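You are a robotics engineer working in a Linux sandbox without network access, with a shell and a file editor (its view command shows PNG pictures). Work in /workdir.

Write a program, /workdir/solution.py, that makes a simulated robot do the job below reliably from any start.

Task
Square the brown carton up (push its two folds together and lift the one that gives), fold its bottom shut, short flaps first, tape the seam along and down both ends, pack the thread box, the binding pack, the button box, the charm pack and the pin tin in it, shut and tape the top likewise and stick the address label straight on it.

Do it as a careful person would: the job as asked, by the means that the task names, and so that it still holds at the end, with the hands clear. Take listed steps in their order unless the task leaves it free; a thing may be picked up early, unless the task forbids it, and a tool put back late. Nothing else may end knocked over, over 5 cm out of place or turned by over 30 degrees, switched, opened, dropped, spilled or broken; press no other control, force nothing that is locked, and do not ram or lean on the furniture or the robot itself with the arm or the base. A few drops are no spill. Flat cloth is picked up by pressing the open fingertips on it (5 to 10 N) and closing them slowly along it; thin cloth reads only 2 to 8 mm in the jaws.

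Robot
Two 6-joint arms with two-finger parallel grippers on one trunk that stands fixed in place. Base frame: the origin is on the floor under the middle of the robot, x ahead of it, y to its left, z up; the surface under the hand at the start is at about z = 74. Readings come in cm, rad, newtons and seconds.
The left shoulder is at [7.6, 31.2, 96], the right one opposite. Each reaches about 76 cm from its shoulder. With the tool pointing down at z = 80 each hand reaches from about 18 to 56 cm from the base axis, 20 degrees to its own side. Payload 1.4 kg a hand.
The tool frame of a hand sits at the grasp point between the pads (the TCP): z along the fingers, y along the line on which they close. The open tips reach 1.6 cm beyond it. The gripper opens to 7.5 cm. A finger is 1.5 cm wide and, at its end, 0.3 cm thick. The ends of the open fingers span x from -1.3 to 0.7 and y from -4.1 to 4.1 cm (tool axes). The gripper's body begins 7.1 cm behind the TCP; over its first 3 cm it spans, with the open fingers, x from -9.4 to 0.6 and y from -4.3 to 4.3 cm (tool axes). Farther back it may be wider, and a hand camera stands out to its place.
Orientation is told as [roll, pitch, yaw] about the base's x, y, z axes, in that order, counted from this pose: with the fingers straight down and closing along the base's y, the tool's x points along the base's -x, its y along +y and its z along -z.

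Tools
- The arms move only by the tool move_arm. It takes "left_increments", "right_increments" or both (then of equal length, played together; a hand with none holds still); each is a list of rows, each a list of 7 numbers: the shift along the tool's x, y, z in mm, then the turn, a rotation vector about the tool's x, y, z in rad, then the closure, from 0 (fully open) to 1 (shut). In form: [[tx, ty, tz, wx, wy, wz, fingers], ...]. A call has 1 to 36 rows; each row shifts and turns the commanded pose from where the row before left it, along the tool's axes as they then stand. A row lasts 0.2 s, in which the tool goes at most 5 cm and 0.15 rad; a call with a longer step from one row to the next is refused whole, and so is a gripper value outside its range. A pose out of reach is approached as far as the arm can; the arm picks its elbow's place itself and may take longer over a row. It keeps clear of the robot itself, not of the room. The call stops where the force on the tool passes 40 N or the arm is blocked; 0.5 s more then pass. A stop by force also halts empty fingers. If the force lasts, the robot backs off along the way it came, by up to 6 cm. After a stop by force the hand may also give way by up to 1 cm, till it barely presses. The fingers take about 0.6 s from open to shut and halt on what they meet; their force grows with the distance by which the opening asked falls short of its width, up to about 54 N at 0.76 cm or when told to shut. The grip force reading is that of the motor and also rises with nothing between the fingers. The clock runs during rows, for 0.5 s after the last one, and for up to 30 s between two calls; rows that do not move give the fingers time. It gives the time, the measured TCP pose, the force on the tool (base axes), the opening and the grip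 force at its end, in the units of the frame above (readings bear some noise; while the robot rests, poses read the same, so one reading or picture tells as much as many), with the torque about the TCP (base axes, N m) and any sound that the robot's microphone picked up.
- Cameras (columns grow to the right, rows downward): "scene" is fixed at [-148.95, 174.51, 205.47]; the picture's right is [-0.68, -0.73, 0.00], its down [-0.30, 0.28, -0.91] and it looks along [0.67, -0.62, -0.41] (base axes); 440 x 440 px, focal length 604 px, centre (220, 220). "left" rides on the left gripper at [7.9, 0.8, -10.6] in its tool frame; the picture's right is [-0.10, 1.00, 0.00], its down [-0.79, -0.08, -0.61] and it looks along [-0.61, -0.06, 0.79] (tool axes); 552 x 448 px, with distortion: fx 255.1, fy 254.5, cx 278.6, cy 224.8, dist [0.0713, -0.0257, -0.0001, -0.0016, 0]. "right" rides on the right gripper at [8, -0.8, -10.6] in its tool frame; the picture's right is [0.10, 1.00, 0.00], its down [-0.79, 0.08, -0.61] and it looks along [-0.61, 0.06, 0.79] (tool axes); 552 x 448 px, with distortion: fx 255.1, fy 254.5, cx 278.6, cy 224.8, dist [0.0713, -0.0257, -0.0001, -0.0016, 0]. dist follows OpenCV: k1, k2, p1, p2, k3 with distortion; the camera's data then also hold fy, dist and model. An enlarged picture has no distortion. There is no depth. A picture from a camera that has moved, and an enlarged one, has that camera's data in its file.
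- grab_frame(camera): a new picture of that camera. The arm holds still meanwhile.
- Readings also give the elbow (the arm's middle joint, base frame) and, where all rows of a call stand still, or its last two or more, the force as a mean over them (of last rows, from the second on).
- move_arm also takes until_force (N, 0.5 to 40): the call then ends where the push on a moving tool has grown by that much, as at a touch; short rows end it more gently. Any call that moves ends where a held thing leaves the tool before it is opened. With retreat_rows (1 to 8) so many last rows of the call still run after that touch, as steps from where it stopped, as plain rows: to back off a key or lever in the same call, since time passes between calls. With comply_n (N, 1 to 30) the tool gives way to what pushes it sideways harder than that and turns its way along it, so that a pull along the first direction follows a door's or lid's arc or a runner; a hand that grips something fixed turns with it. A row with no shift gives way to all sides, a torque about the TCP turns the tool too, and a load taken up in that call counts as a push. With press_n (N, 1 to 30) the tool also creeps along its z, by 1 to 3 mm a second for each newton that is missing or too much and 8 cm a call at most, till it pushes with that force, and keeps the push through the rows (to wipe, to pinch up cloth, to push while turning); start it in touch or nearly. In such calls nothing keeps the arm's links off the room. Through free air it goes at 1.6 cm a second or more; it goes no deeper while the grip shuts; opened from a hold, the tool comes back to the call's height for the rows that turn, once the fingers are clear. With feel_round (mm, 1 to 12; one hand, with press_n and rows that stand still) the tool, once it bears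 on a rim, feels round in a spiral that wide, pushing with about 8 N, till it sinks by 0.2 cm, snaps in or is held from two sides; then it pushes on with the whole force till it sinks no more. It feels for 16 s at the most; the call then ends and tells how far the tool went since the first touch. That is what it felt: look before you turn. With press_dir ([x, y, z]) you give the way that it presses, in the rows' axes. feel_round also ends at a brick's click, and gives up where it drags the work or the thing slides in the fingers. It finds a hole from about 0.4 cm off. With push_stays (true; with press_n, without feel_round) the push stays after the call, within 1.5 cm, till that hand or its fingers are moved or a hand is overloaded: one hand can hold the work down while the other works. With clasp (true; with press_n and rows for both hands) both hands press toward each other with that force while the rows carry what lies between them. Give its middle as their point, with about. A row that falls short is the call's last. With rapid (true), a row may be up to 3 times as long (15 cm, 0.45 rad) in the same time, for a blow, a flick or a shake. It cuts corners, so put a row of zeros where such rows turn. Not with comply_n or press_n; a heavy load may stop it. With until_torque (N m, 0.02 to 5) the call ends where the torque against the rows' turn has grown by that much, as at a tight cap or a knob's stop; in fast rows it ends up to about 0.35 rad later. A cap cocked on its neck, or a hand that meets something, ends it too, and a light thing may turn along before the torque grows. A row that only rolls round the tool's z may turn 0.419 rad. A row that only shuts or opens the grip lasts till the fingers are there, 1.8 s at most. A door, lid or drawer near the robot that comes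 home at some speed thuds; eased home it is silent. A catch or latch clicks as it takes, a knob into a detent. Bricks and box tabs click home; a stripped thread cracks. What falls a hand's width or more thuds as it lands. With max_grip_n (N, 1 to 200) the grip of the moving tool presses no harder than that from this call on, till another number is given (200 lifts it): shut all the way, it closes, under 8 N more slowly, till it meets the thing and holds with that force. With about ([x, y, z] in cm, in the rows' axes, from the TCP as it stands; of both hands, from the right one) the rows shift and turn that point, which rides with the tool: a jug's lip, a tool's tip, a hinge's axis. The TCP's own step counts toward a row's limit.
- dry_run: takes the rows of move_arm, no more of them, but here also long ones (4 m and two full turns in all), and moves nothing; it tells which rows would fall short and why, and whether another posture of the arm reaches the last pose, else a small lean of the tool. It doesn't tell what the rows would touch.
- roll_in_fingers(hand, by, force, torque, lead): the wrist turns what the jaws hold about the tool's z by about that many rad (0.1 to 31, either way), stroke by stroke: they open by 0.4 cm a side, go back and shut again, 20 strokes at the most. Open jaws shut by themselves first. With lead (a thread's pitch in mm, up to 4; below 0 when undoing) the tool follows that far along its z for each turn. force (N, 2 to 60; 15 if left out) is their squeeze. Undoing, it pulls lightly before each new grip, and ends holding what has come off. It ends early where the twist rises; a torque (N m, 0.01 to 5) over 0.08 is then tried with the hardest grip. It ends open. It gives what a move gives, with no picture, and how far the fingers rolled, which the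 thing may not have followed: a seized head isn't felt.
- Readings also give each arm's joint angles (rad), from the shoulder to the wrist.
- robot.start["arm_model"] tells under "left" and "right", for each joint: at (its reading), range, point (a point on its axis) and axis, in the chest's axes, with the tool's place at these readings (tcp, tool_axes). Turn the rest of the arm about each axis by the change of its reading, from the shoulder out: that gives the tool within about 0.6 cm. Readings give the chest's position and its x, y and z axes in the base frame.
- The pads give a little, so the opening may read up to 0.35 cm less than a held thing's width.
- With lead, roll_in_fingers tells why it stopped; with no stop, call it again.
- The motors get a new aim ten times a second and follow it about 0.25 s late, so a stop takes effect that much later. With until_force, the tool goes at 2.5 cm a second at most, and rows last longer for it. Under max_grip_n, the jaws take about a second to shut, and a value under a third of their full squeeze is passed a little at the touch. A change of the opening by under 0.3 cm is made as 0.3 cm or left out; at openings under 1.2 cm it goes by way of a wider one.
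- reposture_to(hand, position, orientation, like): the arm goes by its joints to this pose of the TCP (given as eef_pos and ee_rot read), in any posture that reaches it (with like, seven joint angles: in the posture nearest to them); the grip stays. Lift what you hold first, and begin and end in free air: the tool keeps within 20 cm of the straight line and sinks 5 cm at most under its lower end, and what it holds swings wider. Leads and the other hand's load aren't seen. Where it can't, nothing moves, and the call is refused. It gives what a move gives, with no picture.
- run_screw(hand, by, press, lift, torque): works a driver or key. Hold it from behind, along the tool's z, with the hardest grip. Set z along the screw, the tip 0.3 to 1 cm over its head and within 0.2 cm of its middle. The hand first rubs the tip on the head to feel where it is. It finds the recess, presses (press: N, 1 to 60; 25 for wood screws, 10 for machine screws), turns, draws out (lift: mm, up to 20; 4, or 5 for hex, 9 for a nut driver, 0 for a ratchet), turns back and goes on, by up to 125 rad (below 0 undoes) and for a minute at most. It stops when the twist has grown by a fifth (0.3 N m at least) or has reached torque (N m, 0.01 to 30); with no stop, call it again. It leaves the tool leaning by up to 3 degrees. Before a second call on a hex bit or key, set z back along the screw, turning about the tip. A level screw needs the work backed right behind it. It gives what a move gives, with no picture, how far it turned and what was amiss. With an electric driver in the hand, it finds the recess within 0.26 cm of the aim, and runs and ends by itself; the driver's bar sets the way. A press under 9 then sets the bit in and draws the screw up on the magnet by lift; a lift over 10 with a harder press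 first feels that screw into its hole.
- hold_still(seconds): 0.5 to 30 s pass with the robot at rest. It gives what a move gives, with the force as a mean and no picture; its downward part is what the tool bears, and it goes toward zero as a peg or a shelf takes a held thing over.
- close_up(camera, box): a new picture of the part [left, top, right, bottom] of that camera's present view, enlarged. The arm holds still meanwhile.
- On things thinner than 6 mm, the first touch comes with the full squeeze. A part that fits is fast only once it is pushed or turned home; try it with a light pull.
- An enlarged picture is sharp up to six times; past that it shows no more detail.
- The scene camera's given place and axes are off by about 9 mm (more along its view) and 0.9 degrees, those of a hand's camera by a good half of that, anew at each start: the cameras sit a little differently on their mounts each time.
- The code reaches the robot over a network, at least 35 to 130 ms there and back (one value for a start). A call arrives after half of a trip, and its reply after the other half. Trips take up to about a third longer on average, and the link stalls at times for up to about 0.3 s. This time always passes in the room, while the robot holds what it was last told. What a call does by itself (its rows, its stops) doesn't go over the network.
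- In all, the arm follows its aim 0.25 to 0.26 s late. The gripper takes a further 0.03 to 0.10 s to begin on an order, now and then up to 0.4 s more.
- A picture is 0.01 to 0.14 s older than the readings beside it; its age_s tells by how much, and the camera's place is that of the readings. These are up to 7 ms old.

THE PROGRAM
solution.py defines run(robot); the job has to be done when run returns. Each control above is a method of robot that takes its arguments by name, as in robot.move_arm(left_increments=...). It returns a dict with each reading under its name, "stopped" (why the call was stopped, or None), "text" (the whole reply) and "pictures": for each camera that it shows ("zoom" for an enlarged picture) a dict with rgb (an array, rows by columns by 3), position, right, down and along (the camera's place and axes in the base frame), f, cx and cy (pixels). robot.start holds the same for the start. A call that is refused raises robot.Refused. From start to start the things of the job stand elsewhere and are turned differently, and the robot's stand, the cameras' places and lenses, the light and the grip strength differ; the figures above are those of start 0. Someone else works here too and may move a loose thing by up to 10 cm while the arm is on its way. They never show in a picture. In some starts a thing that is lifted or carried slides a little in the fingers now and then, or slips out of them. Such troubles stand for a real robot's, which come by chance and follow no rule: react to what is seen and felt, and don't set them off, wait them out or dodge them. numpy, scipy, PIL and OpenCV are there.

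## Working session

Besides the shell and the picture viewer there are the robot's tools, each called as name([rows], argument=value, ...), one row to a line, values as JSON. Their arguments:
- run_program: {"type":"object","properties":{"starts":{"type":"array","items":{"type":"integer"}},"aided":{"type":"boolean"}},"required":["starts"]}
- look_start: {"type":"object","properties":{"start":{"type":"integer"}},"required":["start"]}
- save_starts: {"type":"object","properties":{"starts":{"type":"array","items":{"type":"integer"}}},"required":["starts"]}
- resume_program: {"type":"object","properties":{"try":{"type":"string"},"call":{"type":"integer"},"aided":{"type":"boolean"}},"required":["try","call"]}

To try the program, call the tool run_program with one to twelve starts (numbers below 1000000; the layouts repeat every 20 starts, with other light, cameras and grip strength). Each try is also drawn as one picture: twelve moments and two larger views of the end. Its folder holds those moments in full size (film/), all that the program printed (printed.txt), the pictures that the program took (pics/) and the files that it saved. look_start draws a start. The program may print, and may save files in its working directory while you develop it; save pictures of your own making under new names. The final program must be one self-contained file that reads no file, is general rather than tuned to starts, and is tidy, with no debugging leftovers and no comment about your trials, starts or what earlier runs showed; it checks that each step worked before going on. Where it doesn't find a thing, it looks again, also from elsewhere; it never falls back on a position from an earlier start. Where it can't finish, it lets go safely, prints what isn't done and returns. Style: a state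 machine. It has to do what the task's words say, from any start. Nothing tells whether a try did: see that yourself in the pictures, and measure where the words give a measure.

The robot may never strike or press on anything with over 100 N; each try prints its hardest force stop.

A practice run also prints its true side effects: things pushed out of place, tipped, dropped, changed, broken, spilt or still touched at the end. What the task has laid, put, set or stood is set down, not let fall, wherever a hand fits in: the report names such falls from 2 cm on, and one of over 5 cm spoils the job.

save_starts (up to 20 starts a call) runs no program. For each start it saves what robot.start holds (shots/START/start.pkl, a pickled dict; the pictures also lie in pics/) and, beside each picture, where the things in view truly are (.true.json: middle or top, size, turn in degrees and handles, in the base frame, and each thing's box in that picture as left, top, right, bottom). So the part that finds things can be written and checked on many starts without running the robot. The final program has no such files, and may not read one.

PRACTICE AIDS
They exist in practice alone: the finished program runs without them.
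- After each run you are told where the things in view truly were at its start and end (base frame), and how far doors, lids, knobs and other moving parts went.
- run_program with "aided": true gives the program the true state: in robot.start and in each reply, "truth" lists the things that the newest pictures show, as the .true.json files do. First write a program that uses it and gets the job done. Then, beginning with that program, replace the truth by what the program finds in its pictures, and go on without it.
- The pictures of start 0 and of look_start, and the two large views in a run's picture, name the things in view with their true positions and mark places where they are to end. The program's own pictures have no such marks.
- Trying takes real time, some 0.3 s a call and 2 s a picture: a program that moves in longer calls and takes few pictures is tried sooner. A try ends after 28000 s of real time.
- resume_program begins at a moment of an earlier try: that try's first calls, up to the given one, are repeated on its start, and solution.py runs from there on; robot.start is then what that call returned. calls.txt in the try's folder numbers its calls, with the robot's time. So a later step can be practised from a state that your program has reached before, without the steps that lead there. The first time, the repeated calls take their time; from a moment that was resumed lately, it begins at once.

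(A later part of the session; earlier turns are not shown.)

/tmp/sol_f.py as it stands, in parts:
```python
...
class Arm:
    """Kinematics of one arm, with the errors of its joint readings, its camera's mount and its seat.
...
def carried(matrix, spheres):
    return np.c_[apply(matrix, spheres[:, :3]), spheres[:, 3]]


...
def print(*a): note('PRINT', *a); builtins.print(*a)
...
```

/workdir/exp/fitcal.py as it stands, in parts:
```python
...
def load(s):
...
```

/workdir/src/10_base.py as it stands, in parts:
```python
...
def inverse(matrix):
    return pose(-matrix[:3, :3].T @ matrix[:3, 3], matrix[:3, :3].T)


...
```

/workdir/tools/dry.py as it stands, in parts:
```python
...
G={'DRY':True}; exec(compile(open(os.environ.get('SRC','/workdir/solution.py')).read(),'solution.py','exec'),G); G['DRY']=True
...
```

```bash
cd /workdir; cat src/55_sight.py tools/lib.py tools/kv.py
```

```text
# ---------------------------------------------------------------- fitting shapes to pictures

WORK_AREA = ((25, -66), (65, 45))   # corners of the part of the mat where things can lie


@lru_cache(maxsize=None)
def prism(half, sides):
    """A block's faces (normal, distance) and points on its edges, each with the two faces that meet there."""
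    angles = np.arange(sides) * 2 * np.pi / sides
    normals = np.vstack([np.c_[np.cos(angles), np.sin(angles), 0 * angles], Z, -Z])
    distances = np.linalg.norm(normals * half, axis=1)
    corners = np.c_[np.cos(angles + np.pi / sides), np.sin(angles + np.pi / sides), 0 * angles]
    corners *= np.array(half) / np.cos(np.pi / sides)
    spacing, up, points, faces = max(0.4, max(half) / 10), half[2] * Z, [], []
    for side, corner in enumerate(corners):
        for start, end, other in ((corner - up, corner + up, (side + 1) % sides),
                                  (corners[side - 1] + up, corner + up, sides),
                                  (corners[side - 1] - up, corner - up, sides + 1)):
            count = int(np.linalg.norm(end - start) / spacing + 0.5)
            points += [mix(start, end, (index + 0.5) / count) for index in range(count)]
            faces += [(side, other)] * count
    return normals, distances, np.array(points), np.array(faces)


def form(solid):
    return prism(tuple(solid.half), solid.sides)


def outline(blocks):
    return np.vstack([apply(solid.frame, form(solid)[2]) for solid in blocks])


def hidden(eye, points, blocks):
    """Which points lie behind or within a block."""
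    covered = np.zeros(len(points), bool)
    for solid in blocks:
        normals, distances = form(solid)[:2]
        back = inverse(solid.frame)
        start = normals @ apply(back, eye) - distances + 0.03
        rates = apply(back, points) @ normals.T - distances + 0.03 - start + 1e-9
        crossings = -start / rates
        enters, leaves = np.where(rates < 0, crossings, 0).max(1), np.where(rates > 0, crossings, 1).min(1)
        covered |= enters < leaves
    return covered


def contour(view, blocks, screens=()):
    """Which points of the outline show as a block's border, their outward normals in the picture,
    and whether they border the whole shape."""
    borders, outward, lengthwise = [], [], []
    for solid in blocks:
        normals, distances, _, faces = form(solid)
        facing = normals @ apply(inverse(solid.frame), view.eye) > distances
        first, second = normals[faces.T] @ solid.frame[:3, :3].T
        borders.append(facing[faces[:, 0]] != facing[faces[:, 1]])
        outward.append(first + second)
        lengthwise.append(unit(np.cross(first, second)))
    points, outward, lengthwise = outline(blocks), np.vstack(outward), np.vstack(lengthwise)
    shown = np.flatnonzero(np.concatenate(borders) & (view.sample(view.clear, view.project(points)) > 0.99))
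    shown = shown[~hidden(view.eye, points[shown], [*blocks, *screens])]
    points = points[shown]
    aside = unit(np.cross(points - view.eye, lengthwise[shown]))
    aside *= np.sign((aside * outward[shown]).sum(1, keepdims=True))
    pixels, beside, ahead = (view.project(points + 0.05 * step) for step in (0, aside, lengthwise[shown]))
    normals = unit((ahead - pixels)[:, ::-1] * (1, -1) + 1e-9)
    normals *= np.sign(((beside - pixels) * normals).sum(1, keepdims=True))
    return shown, normals, ~hidden(view.eye, mix(view.eye, points + 0.3 * aside, 3), blocks)


class Sight:
    """Looks for things of certain colours in a few views."""

    STEPS = np.linspace(-3, 3, 25)

    def __init__(self, views, colours, screens=()):
        self.views, self.screens = views, screens
        self.shares = [view.share(colours) for view in views]

    def votes(self, points):
        """For each view 1 where a point shows in the colours, -1 where it does not, and 0 where it is out of sight."""
        votes = []
        for view, share in zip(self.views, self.shares):
            pixels = view.project(points)
            votes.append(view.sample(view.clear * (2 * share - 1), pixels))
        return np.array(votes)

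    def search(self, blocks, centre, reach, yaws, step, count):
        """Some places (x, y, yaw) where much of a shape shows in the colours and little of the ground round it."""
        skin = []
        for solid in blocks:
            points = form(solid)[2] * (1 - np.minimum(0.5 * step / solid.half, 1))
            chosen = np.random.default_rng(0).integers(len(points), size=40 + 100 // len(blocks) ** 2)
            skin.extend(apply(solid.frame, points[chosen]))
        skin = np.array(skin)
        angles = np.radians(np.arange(0, 360, 6))
        directions = np.c_[np.cos(angles), np.sin(angles), 0 * angles]
        foot = skin[skin[:, 2] < skin[:, 2].min() + 1.5]
        middle = foot.mean(0)
        spokes = (((foot - middle) @ directions.T).max(0) + 2 * step) / np.maximum(directions @ directions.T, 1e-3)
        ring = middle + directions * spokes.min(1, keepdims=True)
        ring[:, 2] = outline(blocks)[:, 2].min()
        points = np.vstack([skin, ring]) / step
        levels, layer = np.unique(np.round(points[:, 2]), return_inverse=True)
        low, high = np.clip([np.subtract(centre[:2], reach), np.add(centre[:2], reach)], *WORK_AREA)
        size, rim = ((high - low) / step).astype(int) + 1, int(np.linalg.norm(points[:, :2], axis=1).max()) + 2
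        ticks = [start + np.arange(-rim, length + rim) * step for start, length in zip(low, size)]
        grid = np.meshgrid(levels * step, *ticks, indexing="ij")
        votes = self.votes(np.stack(grid, -1)[..., [1, 2, 0]])
        filled = votes.sum(0) / (np.abs(votes).sum(0) + 0.5)
        free = np.maximum(-votes.min(0), -filled)
        scores = []
        for yaw in yaws:
            cells = np.round(points @ about(Z, yaw).T).astype(int) + rim
            parts = [(filled if index < len(skin) else free)[level, x:x + size[0], y:y + size[1]]
                     for index, (level, (x, y, _)) in enumerate(zip(layer, cells))]
            scores.append(sum(parts[:len(skin)]) / len(skin) + 0.3 * sum(parts[len(skin):]) / len(ring))
        scores, places = np.array(scores), []
        for _ in range(count):
            turned, x, y = np.unravel_index(scores.argmax(), scores.shape)
            places.append(np.array([low[0] + x * step, low[1] + y * step, yaws[turned]]))
            scores[max(turned - 2, 0):turned + 3, max(x - 2, 0):x + 3, max(y - 2, 0):y + 3] = -np.inf
        return places

    def filled(self, blocks):
        """How far the inside of a shape shows in the colours, from -1 to 1."""
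        points = np.vstack([apply(solid.frame, 0.85 * form(solid)[2]) for solid in blocks])
        votes = self.votes(points) * [~hidden(view.eye, points, self.screens) for view in self.views]
        return votes.sum() / (np.abs(votes).sum() + 0.1 * len(points))

    def edges(self, blocks, scale, only=None):
        """For each view, the edges next to the outer outline, or to chosen points of it (True: to all)."""
        points, found = outline(blocks), []
        for view, share in zip(self.views, self.shares):
            shown, normals, outer = contour(view, blocks, self.screens)
            used = outer if only is None else np.broadcast_to(only, len(points))[shown]
            if not used.any():
                continue
            shown, normals, outer = shown[used], normals[used], outer[used]
            pixels = view.project(points[shown])
            width = np.maximum(scale * view.focal[0] / np.linalg.norm(points[shown] - view.eye, axis=1), 1.5)
            line = pixels[:, None] + (width[:, None] * self.STEPS)[..., None] * normals[:, None]
            layers = np.dstack([view.tones, share])
            change = view.sample(layers, line + normals[:, None]) - view.sample(layers, line - normals[:, None])
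            signal = 1.5 * np.linalg.norm(change[..., :3], axis=2) + outer[:, None] * np.maximum(-change[..., 3], 0)
            signal *= (view.sample(view.clear, line) > 0.99) * np.exp(-self.STEPS ** 2 / 4)
            weights = signal ** 4 + 1e-12
            targets = pixels + (weights @ self.STEPS / weights.sum(1) * width)[:, None] * normals
            found.append((view, shown, normals, targets, 1 - 1 / (1 + (signal.max(1) / 0.3) ** 2), width))
        return found

    def match(self, blocks, scale=0.12, only=None):
        """How many points of the outline show, and the share of them that lie on edges."""
        strengths = np.concatenate([[], *(edge[4] for edge in self.edges(blocks, scale, only))])
        return len(strengths), strengths.sum() / (len(strengths) + 3)

    def fit(self, shape, values, spread, scales=(0.6, 0.4, 0.3, 0.2, 0.15, 0.1, 0.1), only=None):
        """Changes the values of a shape till its outline lies on the pictures' edges."""
        first, values, spread = np.array(values, float), np.array(values, float), np.array(spread, float)
        for scale in scales:
            nudged = np.array([outline(shape(values + 0.01 * step)) for step in (0 * spread, *np.diag(spread))])
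            normal, pull = np.eye(len(values)), (first - values) / spread
            for view, shown, normals, targets, strength, width in self.edges(shape(values), scale, only):
                misses = ((targets - view.project(nudged[:, shown])) * normals).sum(2) / width
                slopes = (misses[0] - misses[1:]) / 0.01
                weighted = slopes * strength / (1 + misses[0] ** 2)
                normal, pull = normal + weighted @ slopes.T, pull + weighted @ misses[0]
            values = values + np.linalg.solve(normal, pull) * spread
        return values


# ---------------------------------------------------------------- finding things

BROWN = {"card": 1.0, "tape": 1.0, "yellow": 0.7, "wood": 0.5}


@dataclass(eq=False)
class Thing:
    """Something that rests on a level surface: how it looks, and how high its frame lies."""
    name: str
    colours: dict
    shape: list         # the blocks that show in these colours, in its own frame
    level: float
    turns: int          # in how many ways it can be turned without a change
    width: float = 0.0  # between the jaws
    bulk: list = None   # the blocks that the arms keep clear of, if not those of its shape

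    def blocks(self, frame):
        return [solid._replace(frame=frame @ solid.frame) for solid in self.shape]

    def cover(self, frame):
        return [solid._replace(frame=frame @ solid.frame) for solid in self.bulk or self.shape]

    def find(self, views, centre=(0, 0), reach=np.inf, screens=(), ground=0.0):
        """Its frame, or None if the views do not show it clearly."""
        def frame(place):
            return flat_pose(*place[:2], self.level + ground, place[2])

        def blocks(place):
            return self.blocks(frame(place))

        sight, hue = Sight(views, self.colours, screens), Sight(views, dict([*self.colours.items()][:1]), screens)
        radius = np.linalg.norm(outline(self.shape)[:, :2], axis=1).max()
        step = np.clip(radius / 8, 0.5, 1)
        yaws = np.arange(0, 360 / self.turns, np.degrees(1.3 * step / radius))
        places = [sight.fit(blocks, place, (1, 1, 8 if len(yaws) > 2 else 0.01))
                  for place in sight.search(blocks((0, 0, 0)), centre, reach, yaws, step, 4)]
        places = [place for place in places if hue.filled(blocks(place)) > -0.85]
        if not places:
            return None
        place = max(places, key=lambda place: sight.match(blocks(place))[1] + 0.5 * sight.filled(blocks(place)))
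        count, share = sight.match(blocks(place))
        note("   find", self.name, place, count, share, sight.filled(blocks(place)), hue.filled(blocks(place)))
        return frame(place) if count > 38 and share > 0.75 and share + sight.filled(blocks(place)) / 4 > 0.78 else None


def slant(view, plate):
    """The sine of the angle under which a view shows a plate; seen edge on, it would fit any edge behind it."""
    return abs(unit(apply(inverse(plate.frame), view.eye))[2])


def fit_carton(sight, guess, reach, turn_by):
    """The carton that is most like a guess and fits the views, and the share of its outline that lies on edges."""
    def carton(values):
        return guess.but(place=values[:3], shear=values[3], flaps=values[4:])

    def blocks(values):
        return carton(values).blocks()

    yaws = guess.place[2] + np.arange(-turn_by, turn_by + 1, 4)
    found = sight.search(guess.but(place=(0, 0, 0)).blocks(), guess.place, reach, yaws, 1.0, 2)
    spread = (1.5, 1.5, 6, 0.02 if guess.shear > 80 else 6, *[0.01] * 4)
    fits = [sight.fit(blocks, np.r_[place, guess.shear, guess.flaps], spread, (1.2, 0.9, 0.7, 0.5, 0.35, 0.25, 0.15))
            for place in (*found, guess.place)]
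    values = max(fits, key=lambda values: sight.match(blocks(values))[1])
    free_edge = np.concatenate([np.where(form(solid)[3][:, 0] == 1, index, -1) for index, solid in enumerate(guess.blocks())])
    if not guess.lying and guess.flaps[2] < 80:
        for flap in (2, 3, 0, 1):
            def merit(degrees):
                bent = blocks(np.where(np.arange(8) == 4 + flap, degrees, values))
                edges = sum((strength - 0.4).sum() * min(1, slant(view, bent[4 + flap]) / 0.25)
                            for view, _, _, _, strength, _ in sight.edges(bent, 0.2, free_edge == 4 + flap))
                return edges + 12 * sight.filled([bent[4 + flap]]) - 0.02 * abs(degrees - guess.flaps[flap])
            values[4 + flap] = max(np.arange(-9, 112, 4), key=merit)
        spread = (*spread[:4], 3, 3, 3, 3)
    values = sight.fit(blocks, values, spread, (0.2, 0.12, 0.1), True)
    return carton(values), sight.match(blocks(values))[1]
import glob,pickle,sys,os,time,json
for _f in sorted(glob.glob('/workdir/src/*.py')): exec(compile(open(_f).read(),_f,'exec'))
np.set_printoptions(precision=2,suppress=True,linewidth=220)
def start(s): return pickle.load(open(f'/workdir/shots/{s}/start.pkl','rb'))
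def loadview(f):
    v=View.__new__(View); v.__dict__.update(pickle.load(open(f,'rb'))); return v
def ortho(v,x0,x1,y0,y1,z,res=30,grid=1):
    xs=np.arange(x0,x1,1/res); ys=np.arange(y1,y0,-1/res); P=np.stack([*np.meshgrid(xs,ys),np.full((len(ys),len(xs)),z)],-1)
    uv=v.project(P).astype(np.float32); im=cv2.remap(v.rgb,uv[...,0],uv[...,1],cv2.INTER_CUBIC)[...,::-1].copy()
    for x in np.arange(np.ceil(x0),x1,grid):
        cv2.putText(im,'%g'%x,(int((x-x0)*res)-8,12),0,.35,(0,255,255))
        for y in np.arange(np.ceil(y0),y1,grid): cv2.circle(im,(int(round((x-x0)*res)),int(round((y1-y)*res))),1,(0,255,255),-1)
    for y in np.arange(np.ceil(y0),y1,grid): cv2.putText(im,'%g'%y,(0,int((y1-y)*res)+4),0,.35,(0,255,255))
    return im
def lastrun(): return max(glob.glob('/workdir/runs/*/'),key=os.path.getmtime)
def probe(arm,tool,op=0,blocks=()):
    q,m=arm.solve(tool); S=body(arm,tool,op)
    return f'{arm.name[0]} q{q} m{m:.2f}'+('' if S is None else f' furn {distance_to_blocks(S,FURNITURE):.1f}'+''.join(f' {distance_to_blocks(S,b):.1f}' for b in blocks))
def plane(v,F,u0,u1,w0,w1,res=30,axes=(0,1),off=0):
    us=np.arange(u0,u1,1/res); ws=np.arange(w1,w0,-1/res); U,W=np.meshgrid(us,ws); P=np.full(U.shape+(3,),float(off)); P[...,axes[0]]=U; P[...,axes[1]]=W
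    uv=v.project(apply(F,P)).astype(np.float32); im=cv2.remap(v.rgb,uv[...,0],uv[...,1],cv2.INTER_CUBIC)[...,::-1].copy()
    for x in np.arange(np.ceil(u0),u1):
        cv2.putText(im,'%g'%x,(int((x-u0)*res)-8,12),0,.35,(0,255,255))
        for y in np.arange(np.ceil(w0),w1): cv2.circle(im,(int(round((x-u0)*res)),int(round((w1-y)*res))),1,(255,255,0),-1)
    for y in np.arange(np.ceil(w0),w1): cv2.putText(im,'%g'%y,(0,int((w1-y)*res)+4),0,.35,(0,255,255))
    return im
def kept(f,arms=None):
    d=pickle.load(open(f,'rb')); out=[]
    for e in d['views']:
        v=View.__new__(View); v.__dict__.update(e); v.rgb=cv2.imdecode(v.png,1)
        if arms:
            v.arm=arms[0 if v.side>0 else 1]
            if hasattr(v.arm,'cal'): v.arm.cal.refresh(v)
        out.append(v)
    d['views']=out; return d
def arms_of(run):
    st=pickle.load(open(min(glob.glob(run+'/cp/*.pkl'),key=lambda f:int(os.path.basename(f)[:-4])),'rb')); A=[]
    for d in st['arms']: a=Arm.__new__(Arm); a.__dict__.update(d); A.append(a)
    return A,st['mat']

def fresh_survey(run):
    f=sorted(glob.glob(run+'/k/*survey.pkl'))
    if f: d=pickle.load(open(f[-1],'rb')); A=[]; mat=d['mat']; [A.append(Arm.__new__(Arm)) or A[-1].__dict__.update(x) for x in d['arms']]
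    else: A,mat=arms_of(run); f=sorted(glob.glob(run+'/k/*carton.pkl'))[:1]
    for a in A: a.adjust(np.zeros(18))
    cal=Calibration(A); cal.mat=np.array([mat[0],0,0]); return A,cal,kept(f[-1],A)['views']
def run_arms(run,fresh=False):
    """arms with a calibration made anew from the survey (cached)"""
    f=run+'/cal.pkl'; A,cal,V=fresh_survey(run)
    if os.path.exists(f) and not fresh:
        E,C,cal.mat=pickle.load(open(f,'rb')); cal.settled=True
        for a,e,c in zip(A,E,C): a.adjust(e); a.mat_colour=c
    else:
        if not cal.settle(V): print('NOT SETTLED',run)
        pickle.dump(([a.errors for a in A],[a.mat_colour for a in A],cal.mat),open(f,'wb'))
    for a in A: a.cal=cal
    return A
def draw(v,blocks,sc=1,col=(0,0,255)):
    im=cv2.resize(v.rgb[...,::-1],None,fx=sc,fy=sc,interpolation=cv2.INTER_CUBIC); P=contour(v,blocks)[0]
    for p in (v.project(outline(blocks)[P])+.5)*sc: cv2.circle(im,(int(p[0]),int(p[1])),1,col,-1)
    return im
def sheet(ims,cols,f='/workdir/v/a.png'):
    ims=list(ims); ims+=[ims[0]*0]*(-len(ims)%cols); cv2.imwrite(f,np.vstack([np.hstack(ims[i:i+cols]) for i in range(0,len(ims),cols)]))

def carton_of(d): c=Carton.__new__(Carton); c.__dict__.update(d); return c
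def tell(c): return '%s %s sh %.0f fl %s'%('L' if c.lying else 'S',c.place.round(1),c.shear,c.flaps.round())

def note(*a): SAID[:]=a
SAID=[]
THINGS={t.name:t for t in (GUN,LABEL,BOARD,*GOODS)}
# kv.py cols scale files[:index] -> v/a.png
exec(open('/workdir/tools/lib.py').read())
cols,sc=int(sys.argv[1]),float(sys.argv[2]); ims=[]
for a in sys.argv[3:]:
    f,_,i=a.partition(':'); V=kept(f)['views']
    for k,v in enumerate(V):
        if i and str(k) not in i.split(','): continue
        im=cv2.resize(v.rgb[:380,:,::-1],None,fx=sc,fy=sc,interpolation=cv2.INTER_AREA); cv2.putText(im,'%s %s:%d'%(f.split('/')[-3][4:],os.path.basename(f)[:-4],k),(2,10),0,.38,(0,255,255)); ims.append(im)
ims+=[ims[0]*0]*(-len(ims)%cols)
cv2.imwrite('/workdir/v/a.png',np.vstack([np.hstack(ims[i:i+cols]) for i in range(0,len(ims),cols)]))
```

```bash
cd /workdir; grep -H "STOPPED.*left the tool\|slipped out" runs/*/log.txt | cut -c1-150 | head -40; python3 tools/kv.py 3 0.7 runs/073_start37/k/242_find.pkl runs/073_start37/k/244_find.pkl runs/073_start37/k/248_find.pkl:0 runs/073_start37/k/154_find.pkl runs/073_start37/k/029_find.pkl; tail -5 runs/073_start37/printed.txt
```

```text
runs/065_start13/log.txt:431    STOPPED stopped in row 6 (right hand): the held thing left the tool; the commanded pose is now the measured one | righ
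runs/065_start14/log.txt:555    STOPPED stopped in row 6 (right hand): the held thing left the tool; the commanded pose is now the measured one | righ
runs/065_start14/log.txt:572    STOPPED stopped in row 6 (right hand): the held thing left the tool; the commanded pose is now the measured one | righ
runs/069_start14/log.txt:34    STOPPED stopped in row 6 (right hand): the held thing left the tool; the commanded pose is now the measured one | right
runs/071_start26/log.txt:318    STOPPED stopped in row 4 (left hand): the held thing left the tool; the commanded pose is now the measured one | left 
runs/073_start32/log.txt:601    STOPPED stopped in row 4 (left hand): the held thing left the tool; the commanded pose is now the measured one | left 
runs/073_start37/log.txt:225    STOPPED stopped in row 11 (right hand): the held thing left the tool; the commanded pose is now the measured one | rig
Trouble in tape: the tape gun is nowhere to be seen.
Trouble in tape: the tape gun is nowhere to be seen.
Trouble in tape: the tape gun is nowhere to be seen.
Trouble in return_gun: the tape gun is nowhere to be seen.
Not done: shut and tape its bottom; pack it; shut and tape its top; stick the label on; put the gun back.
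```

View /workdir/v/a.png

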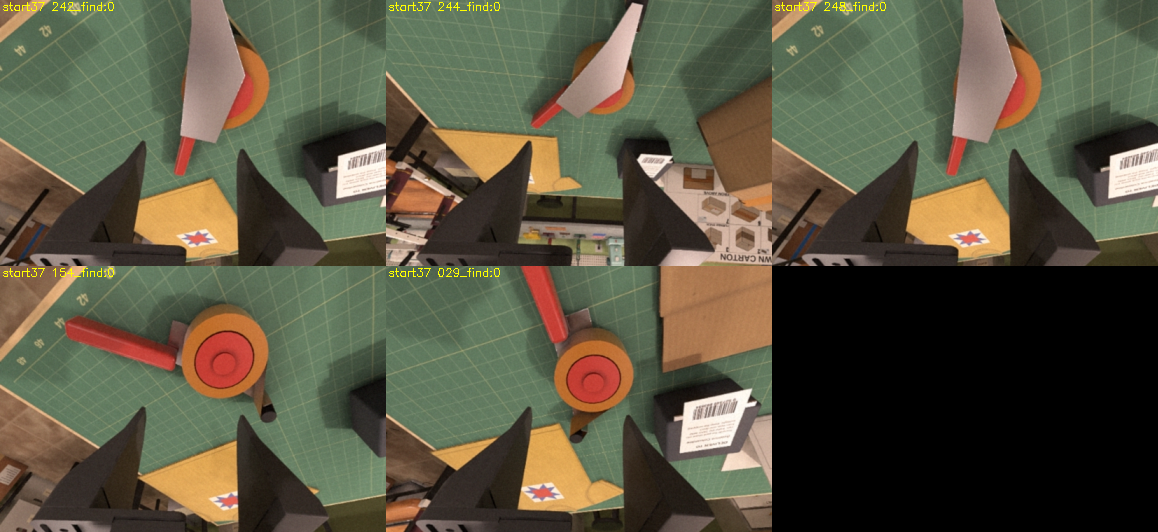

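```bash
cd /workdir; cat tools/b.sh tools/go.sh tools/sum.sh; ls runs/073_start37/cp; cat src/25_space.py src/20_arm.py
```

```text
#!/bin/bash
cd /workdir && python3 tools/build.py "$@" && python3 tools/dry.py > /tmp/dry.txt 2>&1; grep WARN /tmp/dry.txt | cut -c1-200 | tail -${N:-12}; grep -v WARN /tmp/dry.txt | grep -vE '^ +[~^]+$' | grep -E -A1 'in run|^Trouble|Error|dry ok' | cut -c1-220 | tail -5
#!/bin/bash
# go.sh RUN:CALL STATE UNTIL_PART [wait [extra file]] -> solution.py that resumes the machine
cd /workdir; cat > exp/go.py <<END
class Stop(Exception): pass
def run(robot):
    job=resume(robot); first=getattr(job,'$2'); inspect0=job.inspect
    if ${4:-0} and not DRY: job.rig.wait(${4:-0})
    def inspect():
        if job.part>=$3: job.observe(); raise Stop
        return inspect0()
    def survey(): return first
    job.inspect=inspect; job.survey=survey
    try: job.run()
    except Stop: pass
    except Exception:
        import traceback; note(traceback.format_exc()); builtins.print('Error:', traceback.format_exc()[-300:])
END
CP=$1 tools/b.sh exp/truth.py $5 exp/go.py
#!/bin/bash
# summary of runs: sum.sh 063
for D in /workdir/runs/$1_start*; do echo "== ${D##*_}: $(grep settle $D/log.txt | awk '{printf "%s ",$4}') $(grep STATE $D/log.txt | grep -v inspect | awk '{printf "%s ",$5}' | sed 's/fold_//g; s/_carton//g; s/_gun//g; s/stick_//; s/survey park //; s/pack pack pack pack pack/PACK5/')"
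grep -E 'Trouble|STOPPED|short by|no way|Traceback|Not done| label \(' $D/log.txt | cut -c1-${W:-200}; done
108.pkl
113.pkl
146.pkl
152.pkl
225.pkl
236.pkl
240.pkl
250.pkl
258.pkl
262.pkl
27.pkl
272.pkl
280.pkl
284.pkl
294.pkl
302.pkl
306.pkl
316.pkl
324.pkl
328.pkl
338.pkl
346.pkl
354.pkl
39.pkl
44.pkl
56.pkl
62.pkl
72.pkl
77.pkl
93.pkl
99.pkl


# ---------------------------------------------------------------- room to move

def beads(start, end, radius, count):
    """A row of spheres (x, y, z, radius)."""
    return np.c_[np.linspace(start, end, count), np.full(count, radius)]


def carried(matrix, spheres):
    return np.c_[apply(matrix, spheres[:, :3]), spheres[:, 3]]


Block = namedtuple("Block", "frame half sides")


def block(frame, size, centre=(0, 0, 0), sides=4):
    """A box or, with many sides, a drum."""
    return Block(frame @ pose(centre), np.asarray(size, float) / 2, sides)


@lru_cache(maxsize=None)
def hand_spheres(side, opening):
    rows = [beads((-4.4, 0, -12), (-4.4, 0, -17), 3.1, 3), beads((-1, 0, -13), (6, 0.6 * side, -11), 0.6, 3),
            [(8.9, 0.8 * side, -11.6, 2.1)]]
    rows += [beads((-7.8, y, -8.0), (-1.0, y, -8.0), 1.6, 3) for y in (-2.7, 0, 2.7)]
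    rows += [beads((x, y, -6.8), (x, y, -8.6), 0.4, 2) for x in (-9, 0.2) for y in (-3.9, 3.9)]
    for up, front, thickness in ((0.3, -1.2, 0.3), (1.6, -2, 0.55), (3.4, -3.5, 1), (5.2, -5.4, 1.6), (7, -9.4, 2.5)):
        for sign in (-1, 1):
            y = sign * (opening / 2 + thickness - 0.3)
            rows.append(beads((0.3, y, TIP - up), (front + 0.3, y, TIP - up), 0.3, 2 + int(-front / 2.5)))
    return np.vstack(rows)


def body(arm, tool, opening):
    """Spheres that cover an arm and what it carries, or None where it cannot take the pose."""
    angles, room = arm.solve(tool)
    if room < 0.02:
        return None
    outward, across, up = (arm.seat[:3, :3] @ turn(-arm.side * angles[0] * Z)).T
    upper, fore, ahead = (outward * np.sin(dip) + up * np.cos(dip) for dip in np.cumsum(angles[1:4]))
    back = np.cross(ahead, across)
    base = apply(arm.seat, arm.base)
    elbow = base + 2 * outward + UPPER_ARM * upper
    knuckle = apply(tool, -WRIST_TO_TCP)
    wrist = knuckle - WRIST * ahead
    hand = np.vstack([hand_spheres(arm.side, round(opening, 1)), arm.cargo])
    return np.vstack([carried(tool, hand), beads(knuckle + 4 * back, knuckle + 6.5 * back, 3.2, 2),
                      beads(wrist, wrist + 4 * back + 3 * ahead, 3.4, 2), beads(wrist - 23 * fore, wrist, 3.8, 7),
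                      beads(elbow - 1.5 * across, elbow + 1.5 * across, 4.4, 2),
                      beads(elbow, (elbow + base) / 2, 4.0, 4)])


def distance_to_blocks(spheres, blocks):
    frames, halves = np.array([b.frame for b in blocks]), np.array([b.half for b in blocks])
    beyond = np.abs((spheres[None, :, :3] - frames[:, None, :3, 3]) @ frames[:, :3, :3]) - halves[:, None]
    outside = np.linalg.norm(np.maximum(beyond, 0), axis=2) + np.minimum(beyond.max(2), 0)
    return (outside - spheres[:, 3]).min()


def distance_between(a, b):
    return (cdist(a[:, :3], b[:, :3]) - a[:, 3:] - b[:, 3]).min()


FURNITURE = [block(np.eye(4), (80, 200, 20), (63, 0, TABLE - 10)),              # table
             block(np.eye(4), (34, 80, 20), (0, 0, 76)),                        # stand that bears the arms
             block(np.eye(4), (10, 10, 80), (0, 0, 130)),                       # mast
             block(pose((66, 0, TABLE), about(Y, 20)), (20, 44, 34), (10, 0, 17))]  # instruction board

# ---------------------------------------------------------------- one arm

JOINTS = [0, 1, 3, 4, 5, 6]                                 # the readings that are real joints
STIFFNESS = np.array([80.0, 80.0, 80.0, 10.0, 10.0, 10.0])  # of the motors, N m / rad
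FLEX = np.radians([0.0, 0.05, 0.1, 0.35, 0.5, 0.0])         # bending that no reading shows, per N m
GRIP_FLEX = np.radians([0.0, 0.0, 0.0, 0.0, 0.0, 1.5])      # and that of the fingers under a load
LINK_MASS = np.array([0.3, 1.3, 0.9, 0.4, 0.4, 0.65])
UPPER_ARM, FOREARM, FOREARM_KINK, WRIST = 26.4, 25.22, 0.2402, 7.39
LEAST_BEND = 0.25                                           # keeps the elbow short of straight
WRIST_TO_TCP = np.array([4.4, 0.0, 16.66])
SEAT_LEAN = np.radians([0.0, -1.0, 0.0])                    # of an arm's seat on the stand


class Arm:
    """Kinematics of one arm, with the errors of its joint readings, its camera's mount and its seat.

    read and command are in the robot's own coordinates; all other poses are true ones.
    """

    def __init__(self, name, start):
        model = start["arm_model"][name]
        chest = np.array(start["chest position"], float)
        self.name = name
        self.side = 1 if name == "left" else -1
        self.home_angles = np.array(model["at"])[JOINTS]
        self.limits = np.array(model["range"])[JOINTS]
        self.limits[2, 0] = FOREARM_KINK + LEAST_BEND
        self.points = np.array(model["point"])[JOINTS] + chest
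        self.axes = unit(np.array(model["axis"])[JOINTS])
        self.home = pose(np.array(model["tcp"]) + chest, nearest_rotation(np.array(model["tool_axes"]).T))
        self.base = np.array([*self.points[0, :2], self.points[1, 2]])
        self.adjust(np.zeros(18))
        self.mat_colour = None
        self.hold(None)
        self.push, self.point = np.zeros(3), FINGERTIP
        self.take(start)
        self.command, self.sure = self.read, True
        self.goal = self.now()
        self.closure = float(np.clip(1 - self.opening / JAW, 0, 1))

    def adjust(self, errors):
        self.errors, self.offsets, self.mount = errors, errors[:6], errors[6:12]
        self.seat = tool_at(self.base + errors[15:], turn(SEAT_LEAN + errors[12:15]), self.base)

    def hold(self, thing, grip=np.eye(4), cargo=np.zeros((0, 4)), load=None):
        """Notes what the hand carries and the tool's pose in its frame; spheres that cover it, and its weight
        and centre, are given in the tool's frame."""
        self.holding, self.grip, self.cargo, self.load = thing, grip, cargo, load
        self.flex = FLEX + (GRIP_FLEX if load else 0)

    def has_lost(self):
        return self.holding is not None and self.opening < self.holding.width - 0.7

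    def take(self, reply):
        name = self.name
        self.angles = np.array(reply[name + "_joint angles"])[JOINTS]
        axes = Rotation.from_euler("xyz", reply[name + "_ee_rot"]).as_matrix() @ DOWN
        self.read = pose(reply[name + "_eef_pos"], axes)
        self.opening = reply[name + "_opening"]
        self.force = np.array(reply.get(name + "_mean force", reply[name + "_wrist_force"]))

    def chain(self, angles):
        """Tool pose, and a point and the direction of each joint's axis."""
        moved = self.seat
        points, axes = [], []
        for point, axis, change in zip(self.points, self.axes, angles - self.home_angles):
            points.append(apply(moved, point))
            axes.append(moved[:3, :3] @ axis)
            rotation = turn(axis * change)
            moved = moved @ pose(point - rotation @ point, rotation)
        return moved @ self.home, np.array(points), np.array(axes)

    def solve(self, tool):
        """Joint angles for a tool pose, and their least distance from a limit (below 0: out of reach)."""
        tool = inverse(self.seat) @ tool
        wrist = apply(tool, -WRIST_TO_TCP) - self.base
        azimuth = np.arctan2(wrist[1], wrist[0])
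        axes = turn(-azimuth * Z) @ tool[:3, :3]
        lean = np.arcsin(np.clip(axes[1, 2], -1, 1))
        dip = wrap(np.arctan2(axes[0, 2], axes[2, 2]) - 2.4, 2 * np.pi) + 2.4
        out = np.hypot(wrist[0], wrist[1]) - 2.0 - WRIST * np.sin(dip)
        up = wrist[2] - WRIST * np.cos(dip)
        cosine = (out ** 2 + up ** 2 - UPPER_ARM ** 2 - FOREARM ** 2) / (2 * UPPER_ARM * FOREARM)
        bend = np.arccos(np.clip(cosine, -1, np.cos(LEAST_BEND)))
        shoulder = np.arctan2(out, up) - np.arctan2(FOREARM * np.sin(bend), UPPER_ARM + FOREARM * np.cos(bend))
        elbow = bend + FOREARM_KINK
        rest = (turn((dip - np.pi) * Y) @ turn(lean * X) @ DOWN).T @ axes
        angles = np.array([-self.side * azimuth, shoulder, elbow, dip - shoulder - elbow,
                           np.pi / 2 + self.side * lean, -self.side * np.arctan2(rest[1, 0], rest[0, 0])])
        angles[2] -= max(cosine - np.cos(LEAST_BEND), 0) / np.sin(LEAST_BEND)
        read = angles - self.offsets
        return angles, min(np.min(read - self.limits[:, 0]), np.min(self.limits[:, 1] - read))

    def within(self, angles, margin):
        """The nearest true joint angles whose readings keep a margin from their limits."""
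        return np.clip(angles - self.offsets, *(self.limits + (margin, -margin)).T) + self.offsets

    @staticmethod
    def torques(points, axes, at, force):
        return np.einsum("ij,ij->i", axes, np.cross(at - points, force)) / 100

    def load_torques(self, tool, points, axes):
        if self.load is None:
            return np.zeros(6)
        weight, centre = self.load
        return self.torques(points, axes, apply(tool, centre), -weight * Z)

    def sag(self, tool, points, axes):
        """How far each joint bends under the arm's own weight and its load."""
        centres = [points[0], points[1:3].mean(0), points[2:4].mean(0), points[4], points[5],
                   apply(tool, (-4, 0, -8))]
        total = self.load_torques(tool, points, axes)
        for link, (mass, centre) in enumerate(zip(LINK_MASS, centres)):
            total[:link + 1] += self.torques(points, axes, centre, -9.81 * mass * Z)[:link + 1]
        return self.flex * total

    def changed(self, tool, angles, change):
        """The tool pose after a small change of the joint angles."""
        return self.chain(angles + change)[0] @ inverse(self.chain(angles)[0]) @ tool

    def now(self):
        """Where the tool truly is."""
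        tool, points, axes = self.chain(self.angles)
        pushing = self.torques(points, axes, apply(tool, self.point), self.push)
        bent = self.sag(tool, points, axes) - self.flex * pushing / 2
        return self.changed(self.seat @ self.read, self.angles, self.offsets + bent)

    def effort(self, shift):
        """The further push that would shift the working point so."""
        tool, points, axes = self.chain(self.angles)
        levers = np.cross(axes, apply(tool, self.point) - points)
        give = levers.T @ (levers * (1 / STIFFNESS + self.flex)[:, None]) / 100
        return np.linalg.solve(give, shift)

    def miss(self):
        return apply(self.goal, self.point) - apply(self.now(), self.point)

    def eased(self, tool, point, margin=0.06):
        """A pose turned about one of its points as little as keeps the joints a margin from their limits."""
        at = apply(tool, point)
        for _ in range(8):
            angles = self.solve(tool)[0]
            excess = self.within(angles, margin) - angles
            bound = np.abs(excess) > 2e-3
            if not bound.any():
                break
            tried = [self.solve(tool_at(at, turn(0.005 * axis) @ tool[:3, :3], point))[0] for axis in (X, Y, Z)]
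            step = np.linalg.lstsq((tried - angles).T[bound] / 0.005, excess[bound], rcond=0.02)[0]
            tool = tool_at(at, turn(step / max(1, np.linalg.norm(step) / 0.1)) @ tool[:3, :3], point)
        return tool

    def aim(self, tool, force, point):
        """The command under which the tool rests at a pose while one of its points pushes with a force."""
        tool = self.eased(tool, point)
        angles, room = self.solve(tool)
        if room < 0:
            raise Trouble("the %s hand cannot reach %s" % (self.name, tool[:3, 3].round(1)))
        reached, points, axes = self.chain(angles)
        pushing = self.torques(points, axes, apply(reached, point), force)
        change = (pushing - self.load_torques(reached, points, axes)) / STIFFNESS
        change += self.flex * pushing - self.sag(reached, points, axes)
        change = self.within(angles + change, 0.015) - self.offsets - angles
        return inverse(self.seat) @ self.changed(tool, angles, change)
```

```bash
cd /workdir; cat tools/dry.py | head -80; python3 - <<'E'
exec(open('/workdir/tools/lib.py').read())
st=pickle.load(open('runs/073_start37/cp/225.pkl','rb')); d=st['arms'][1]; a=Arm.__new__(Arm); a.__dict__.update(d)
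T=a.goal; G=T@inverse(d['grip']); print(T[:3,3]); print(G.round(2)); S=carried(T,d['cargo']); print('lowest',(S[:,2]-S[:,3]).min())
E
```

```text
"""kinematics-only run of solution.py"""
import glob,json,pickle,sys,os,numpy as np
D='/tmp/dry'+os.environ.get('FAULT',''); os.makedirs(D,exist_ok=True); os.chdir(D)
if os.path.exists('log.txt'): os.remove('log.txt')
G={'DRY':True}; exec(compile(open(os.environ.get('SRC','/workdir/solution.py')).read(),'solution.py','exec'),G); G['DRY']=True
from scipy.spatial.transform import Rotation
class Fake:
    class Refused(Exception): pass
    def __init__(s):
        n=os.environ.get('S','16'); s.start=pickle.load(open(f'/workdir/shots/{n}/start.pkl','rb')); s.start['truth']=[t for k in('13',n) for f in glob.glob(f'/workdir/shots/{k}/pics/*.true.json') for t in json.load(open(f))['things']]; s.arms={n:G['Arm'](n,s.start) for n in('left','right')}
        s.cmd={n:a.read for n,a in s.arms.items()}; s.op={n:7.5 for n in s.arms}; s.t=0; s.worst={}; s.held={}
    def reply(s):
        r={'text':'heard: rip','stopped':None,'time_s':round(s.t,1),'pictures':{}}
        for n,a in s.arms.items():
            q,m=a.solve(a.seat@s.cmd[n]); r[n+'_joint angles']=np.insert(q,2,0); r[n+'_eef_pos']=s.cmd[n][:3,3]
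            r[n+'_ee_rot']=Rotation.from_matrix(s.cmd[n][:3,:3]@G['DOWN']).as_euler('xyz'); r[n+'_opening']=s.op[n]; r[n+'_wrist_force']=[0,0,0]; r[n+'_grasp_force']=0; r[n+'_torque']=[0,0,0]
        return r
    def move_arm(s,**k):
        for n in s.arms:
            for row in k.get(n+'_increments',[]):
                s.cmd[n]=s.cmd[n]@G['pose'](np.array(row[:3])/10,G['turn'](row[3:6])); s.op[n]=7.5*(1-row[6])
                if s.op[n]>s.held.get(n,0): s.held[n]=0
                s.op[n]=max(s.op[n],s.held.get(n,0))
        s.t+=0.5+0.2*max(len(k.get(n+'_increments',[])) for n in s.arms); return s.reply()
    def reposture_to(s,**k): return s.reply()
    def hold_still(s,seconds): s.t+=seconds; return s.reply()
rows0=G['Rig'].rows; SEEN={}
def rows(self,arm,ways,counts):
    r=rows0(self,arm,ways,counts); SEEN[arm.name]=r[1]; return r
G['Rig'].rows=rows; move0=G['Rig'].move
COUNT={}
def move(self,paths,*a,**k):
    if 'FAULT' in os.environ:
        fr=sys._getframe(1)
        while fr.f_code.co_name!='run' or 'self' not in fr.f_locals: fr=fr.f_back
        key=fr.f_locals['self'].key(fr.f_locals['state']); COUNT[key]=COUNT.get(key,0)+1
        if COUNT[key]==int(os.environ['FAULT']) and key[2] not in('recover','survey','inspect'): raise G['Trouble']('fault at %s:%d'%(sys._getframe(1).f_code.co_name,sys._getframe(1).f_lineno))
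        return move0(self,paths,*a,**k)
    SEEN.clear(); before={x.name:(None,x.goal,None,x.closure) for x in self.arms}; r=move0(self,paths,*a,**k); n=max(len(v) for v in SEEN.values()); w={}
    room={**{k:v for k,v in self.things.items() if k!='carton' and sys._getframe(1).f_code.co_name!='grip' and k.split()[-1] not in sys._getframe(1).f_code.co_name and 'good' not in sys._getframe(1).f_code.co_name},'plate':G['FURNITURE'][1:3],'board':G['FURNITURE'][3:]}
    for i in range(n):
        S={}
        for x in self.arms:
            st=SEEN[x.name][i] if x.name in SEEN else before[x.name]; E=x.eased(st[1],x.point); S[x.name]=G['body'](x,E,7.5*(1-st[3])); m=(6-np.degrees(G['gap'](E,st[1])[1]))/10
            if x.name in SEEN:
                w[x.name+' eased6']=min(w.get(x.name+' eased6',9),m*10)
                if S[x.name] is not None:
                    for key,b in room.items(): w[x.name+' '+key]=min(w.get(x.name+' '+key,9),G['distance_to_blocks'](S[x.name],b))
                    if 'carton' in self.things and sys._getframe(1).f_code.co_name=='travel':
                        T=S[x.name]; T=T[np.linalg.norm(T[:,:3]-st[1][:3,3],axis=1)>5.5]; w[x.name+' carton']=min(w.get(x.name+' carton',9),G['distance_to_blocks'](T,self.things['carton'])+.4)
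        if all(v is not None for v in S.values()): w['arms']=min(w.get('arms',9),G['distance_between'](S['left'],S['right'])-.5)
    for i in range(n):
        C=[G['body'](x,x.seat@(SEEN[x.name][i][0] if x.name in SEEN else x.command),7.5*(1-x.closure)) for x in self.arms]
        if all(c is not None for c in C):
            n0=len(self.right.cargo); R=np.delete(C[1],np.s_[len(C[1])-17-n0:len(C[1])-17],0)
            w['links-4']=min(w.get('links-4',9),G['distance_between'](C[0][-13:],R)-4,G['distance_between'](C[0],R[-13:])-4)
    if sys._getframe(1).f_code.co_name!='travel':
        for k,v in w.items():
            if v<G.setdefault('WORST',{}).get(k,(9,))[0]: G['WORST'][k]=(round(float(v),1),next(f.function for f in __import__('inspect').stack()[1:] if f.function not in('insist','grip','roll','lay','lift','lift_off','seize')))
    bad={k:round(float(v),1) for k,v in w.items() if v<0.6}
    if bad:
        import traceback; print('WARN',[(f.name,f.lineno) for f in traceback.extract_stack()[:-1] if f.filename=='solution.py'][-2:],bad)
    return r
G['Rig'].move=move
now0=G['Arm'].now; G['Arm'].now=lambda a: a.goal if hasattr(a,'goal') else now0(a)
G['Calibration'].settle=lambda s,v:True
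grip0=G['Rig'].grip
def grip(self,o,**k):
    r=grip0(self,o,**k); import inspect; fr=inspect.stack()[1]
    if fr.function=='seize': a=fr.frame.f_locals['arm']; a.opening=f.held[a.name]=fr.frame.f_locals['thing'].width
    if fr.function=='pinch_flap': a=fr.frame.f_locals['hand']; a.opening=f.held[a.name]=.26
    return r
G['Rig'].grip=grip
f=Fake()
if 'true_carton' in G: G['DEV']['place']=G['true_carton']({t['name']:t for fn in glob.glob('/workdir/shots/%s/pics/*.true.json'%os.environ.get('S','16')) for t in json.load(open(fn))['things']},G['Carton'](G['FLAT_PLACE'],True,88))[0].place
G['run'](f); print('dry ok, t=%.0f'%f.t)
[ 38.94 -50.06  94.11]
[[  0.23  -0.97  -0.05  38.33]
 [  0.97   0.22   0.01 -44.78]
 [ -0.    -0.05   1.    94.72]
 [  0.     0.     0.     1.  ]]
lowest 91.54973430731523
```

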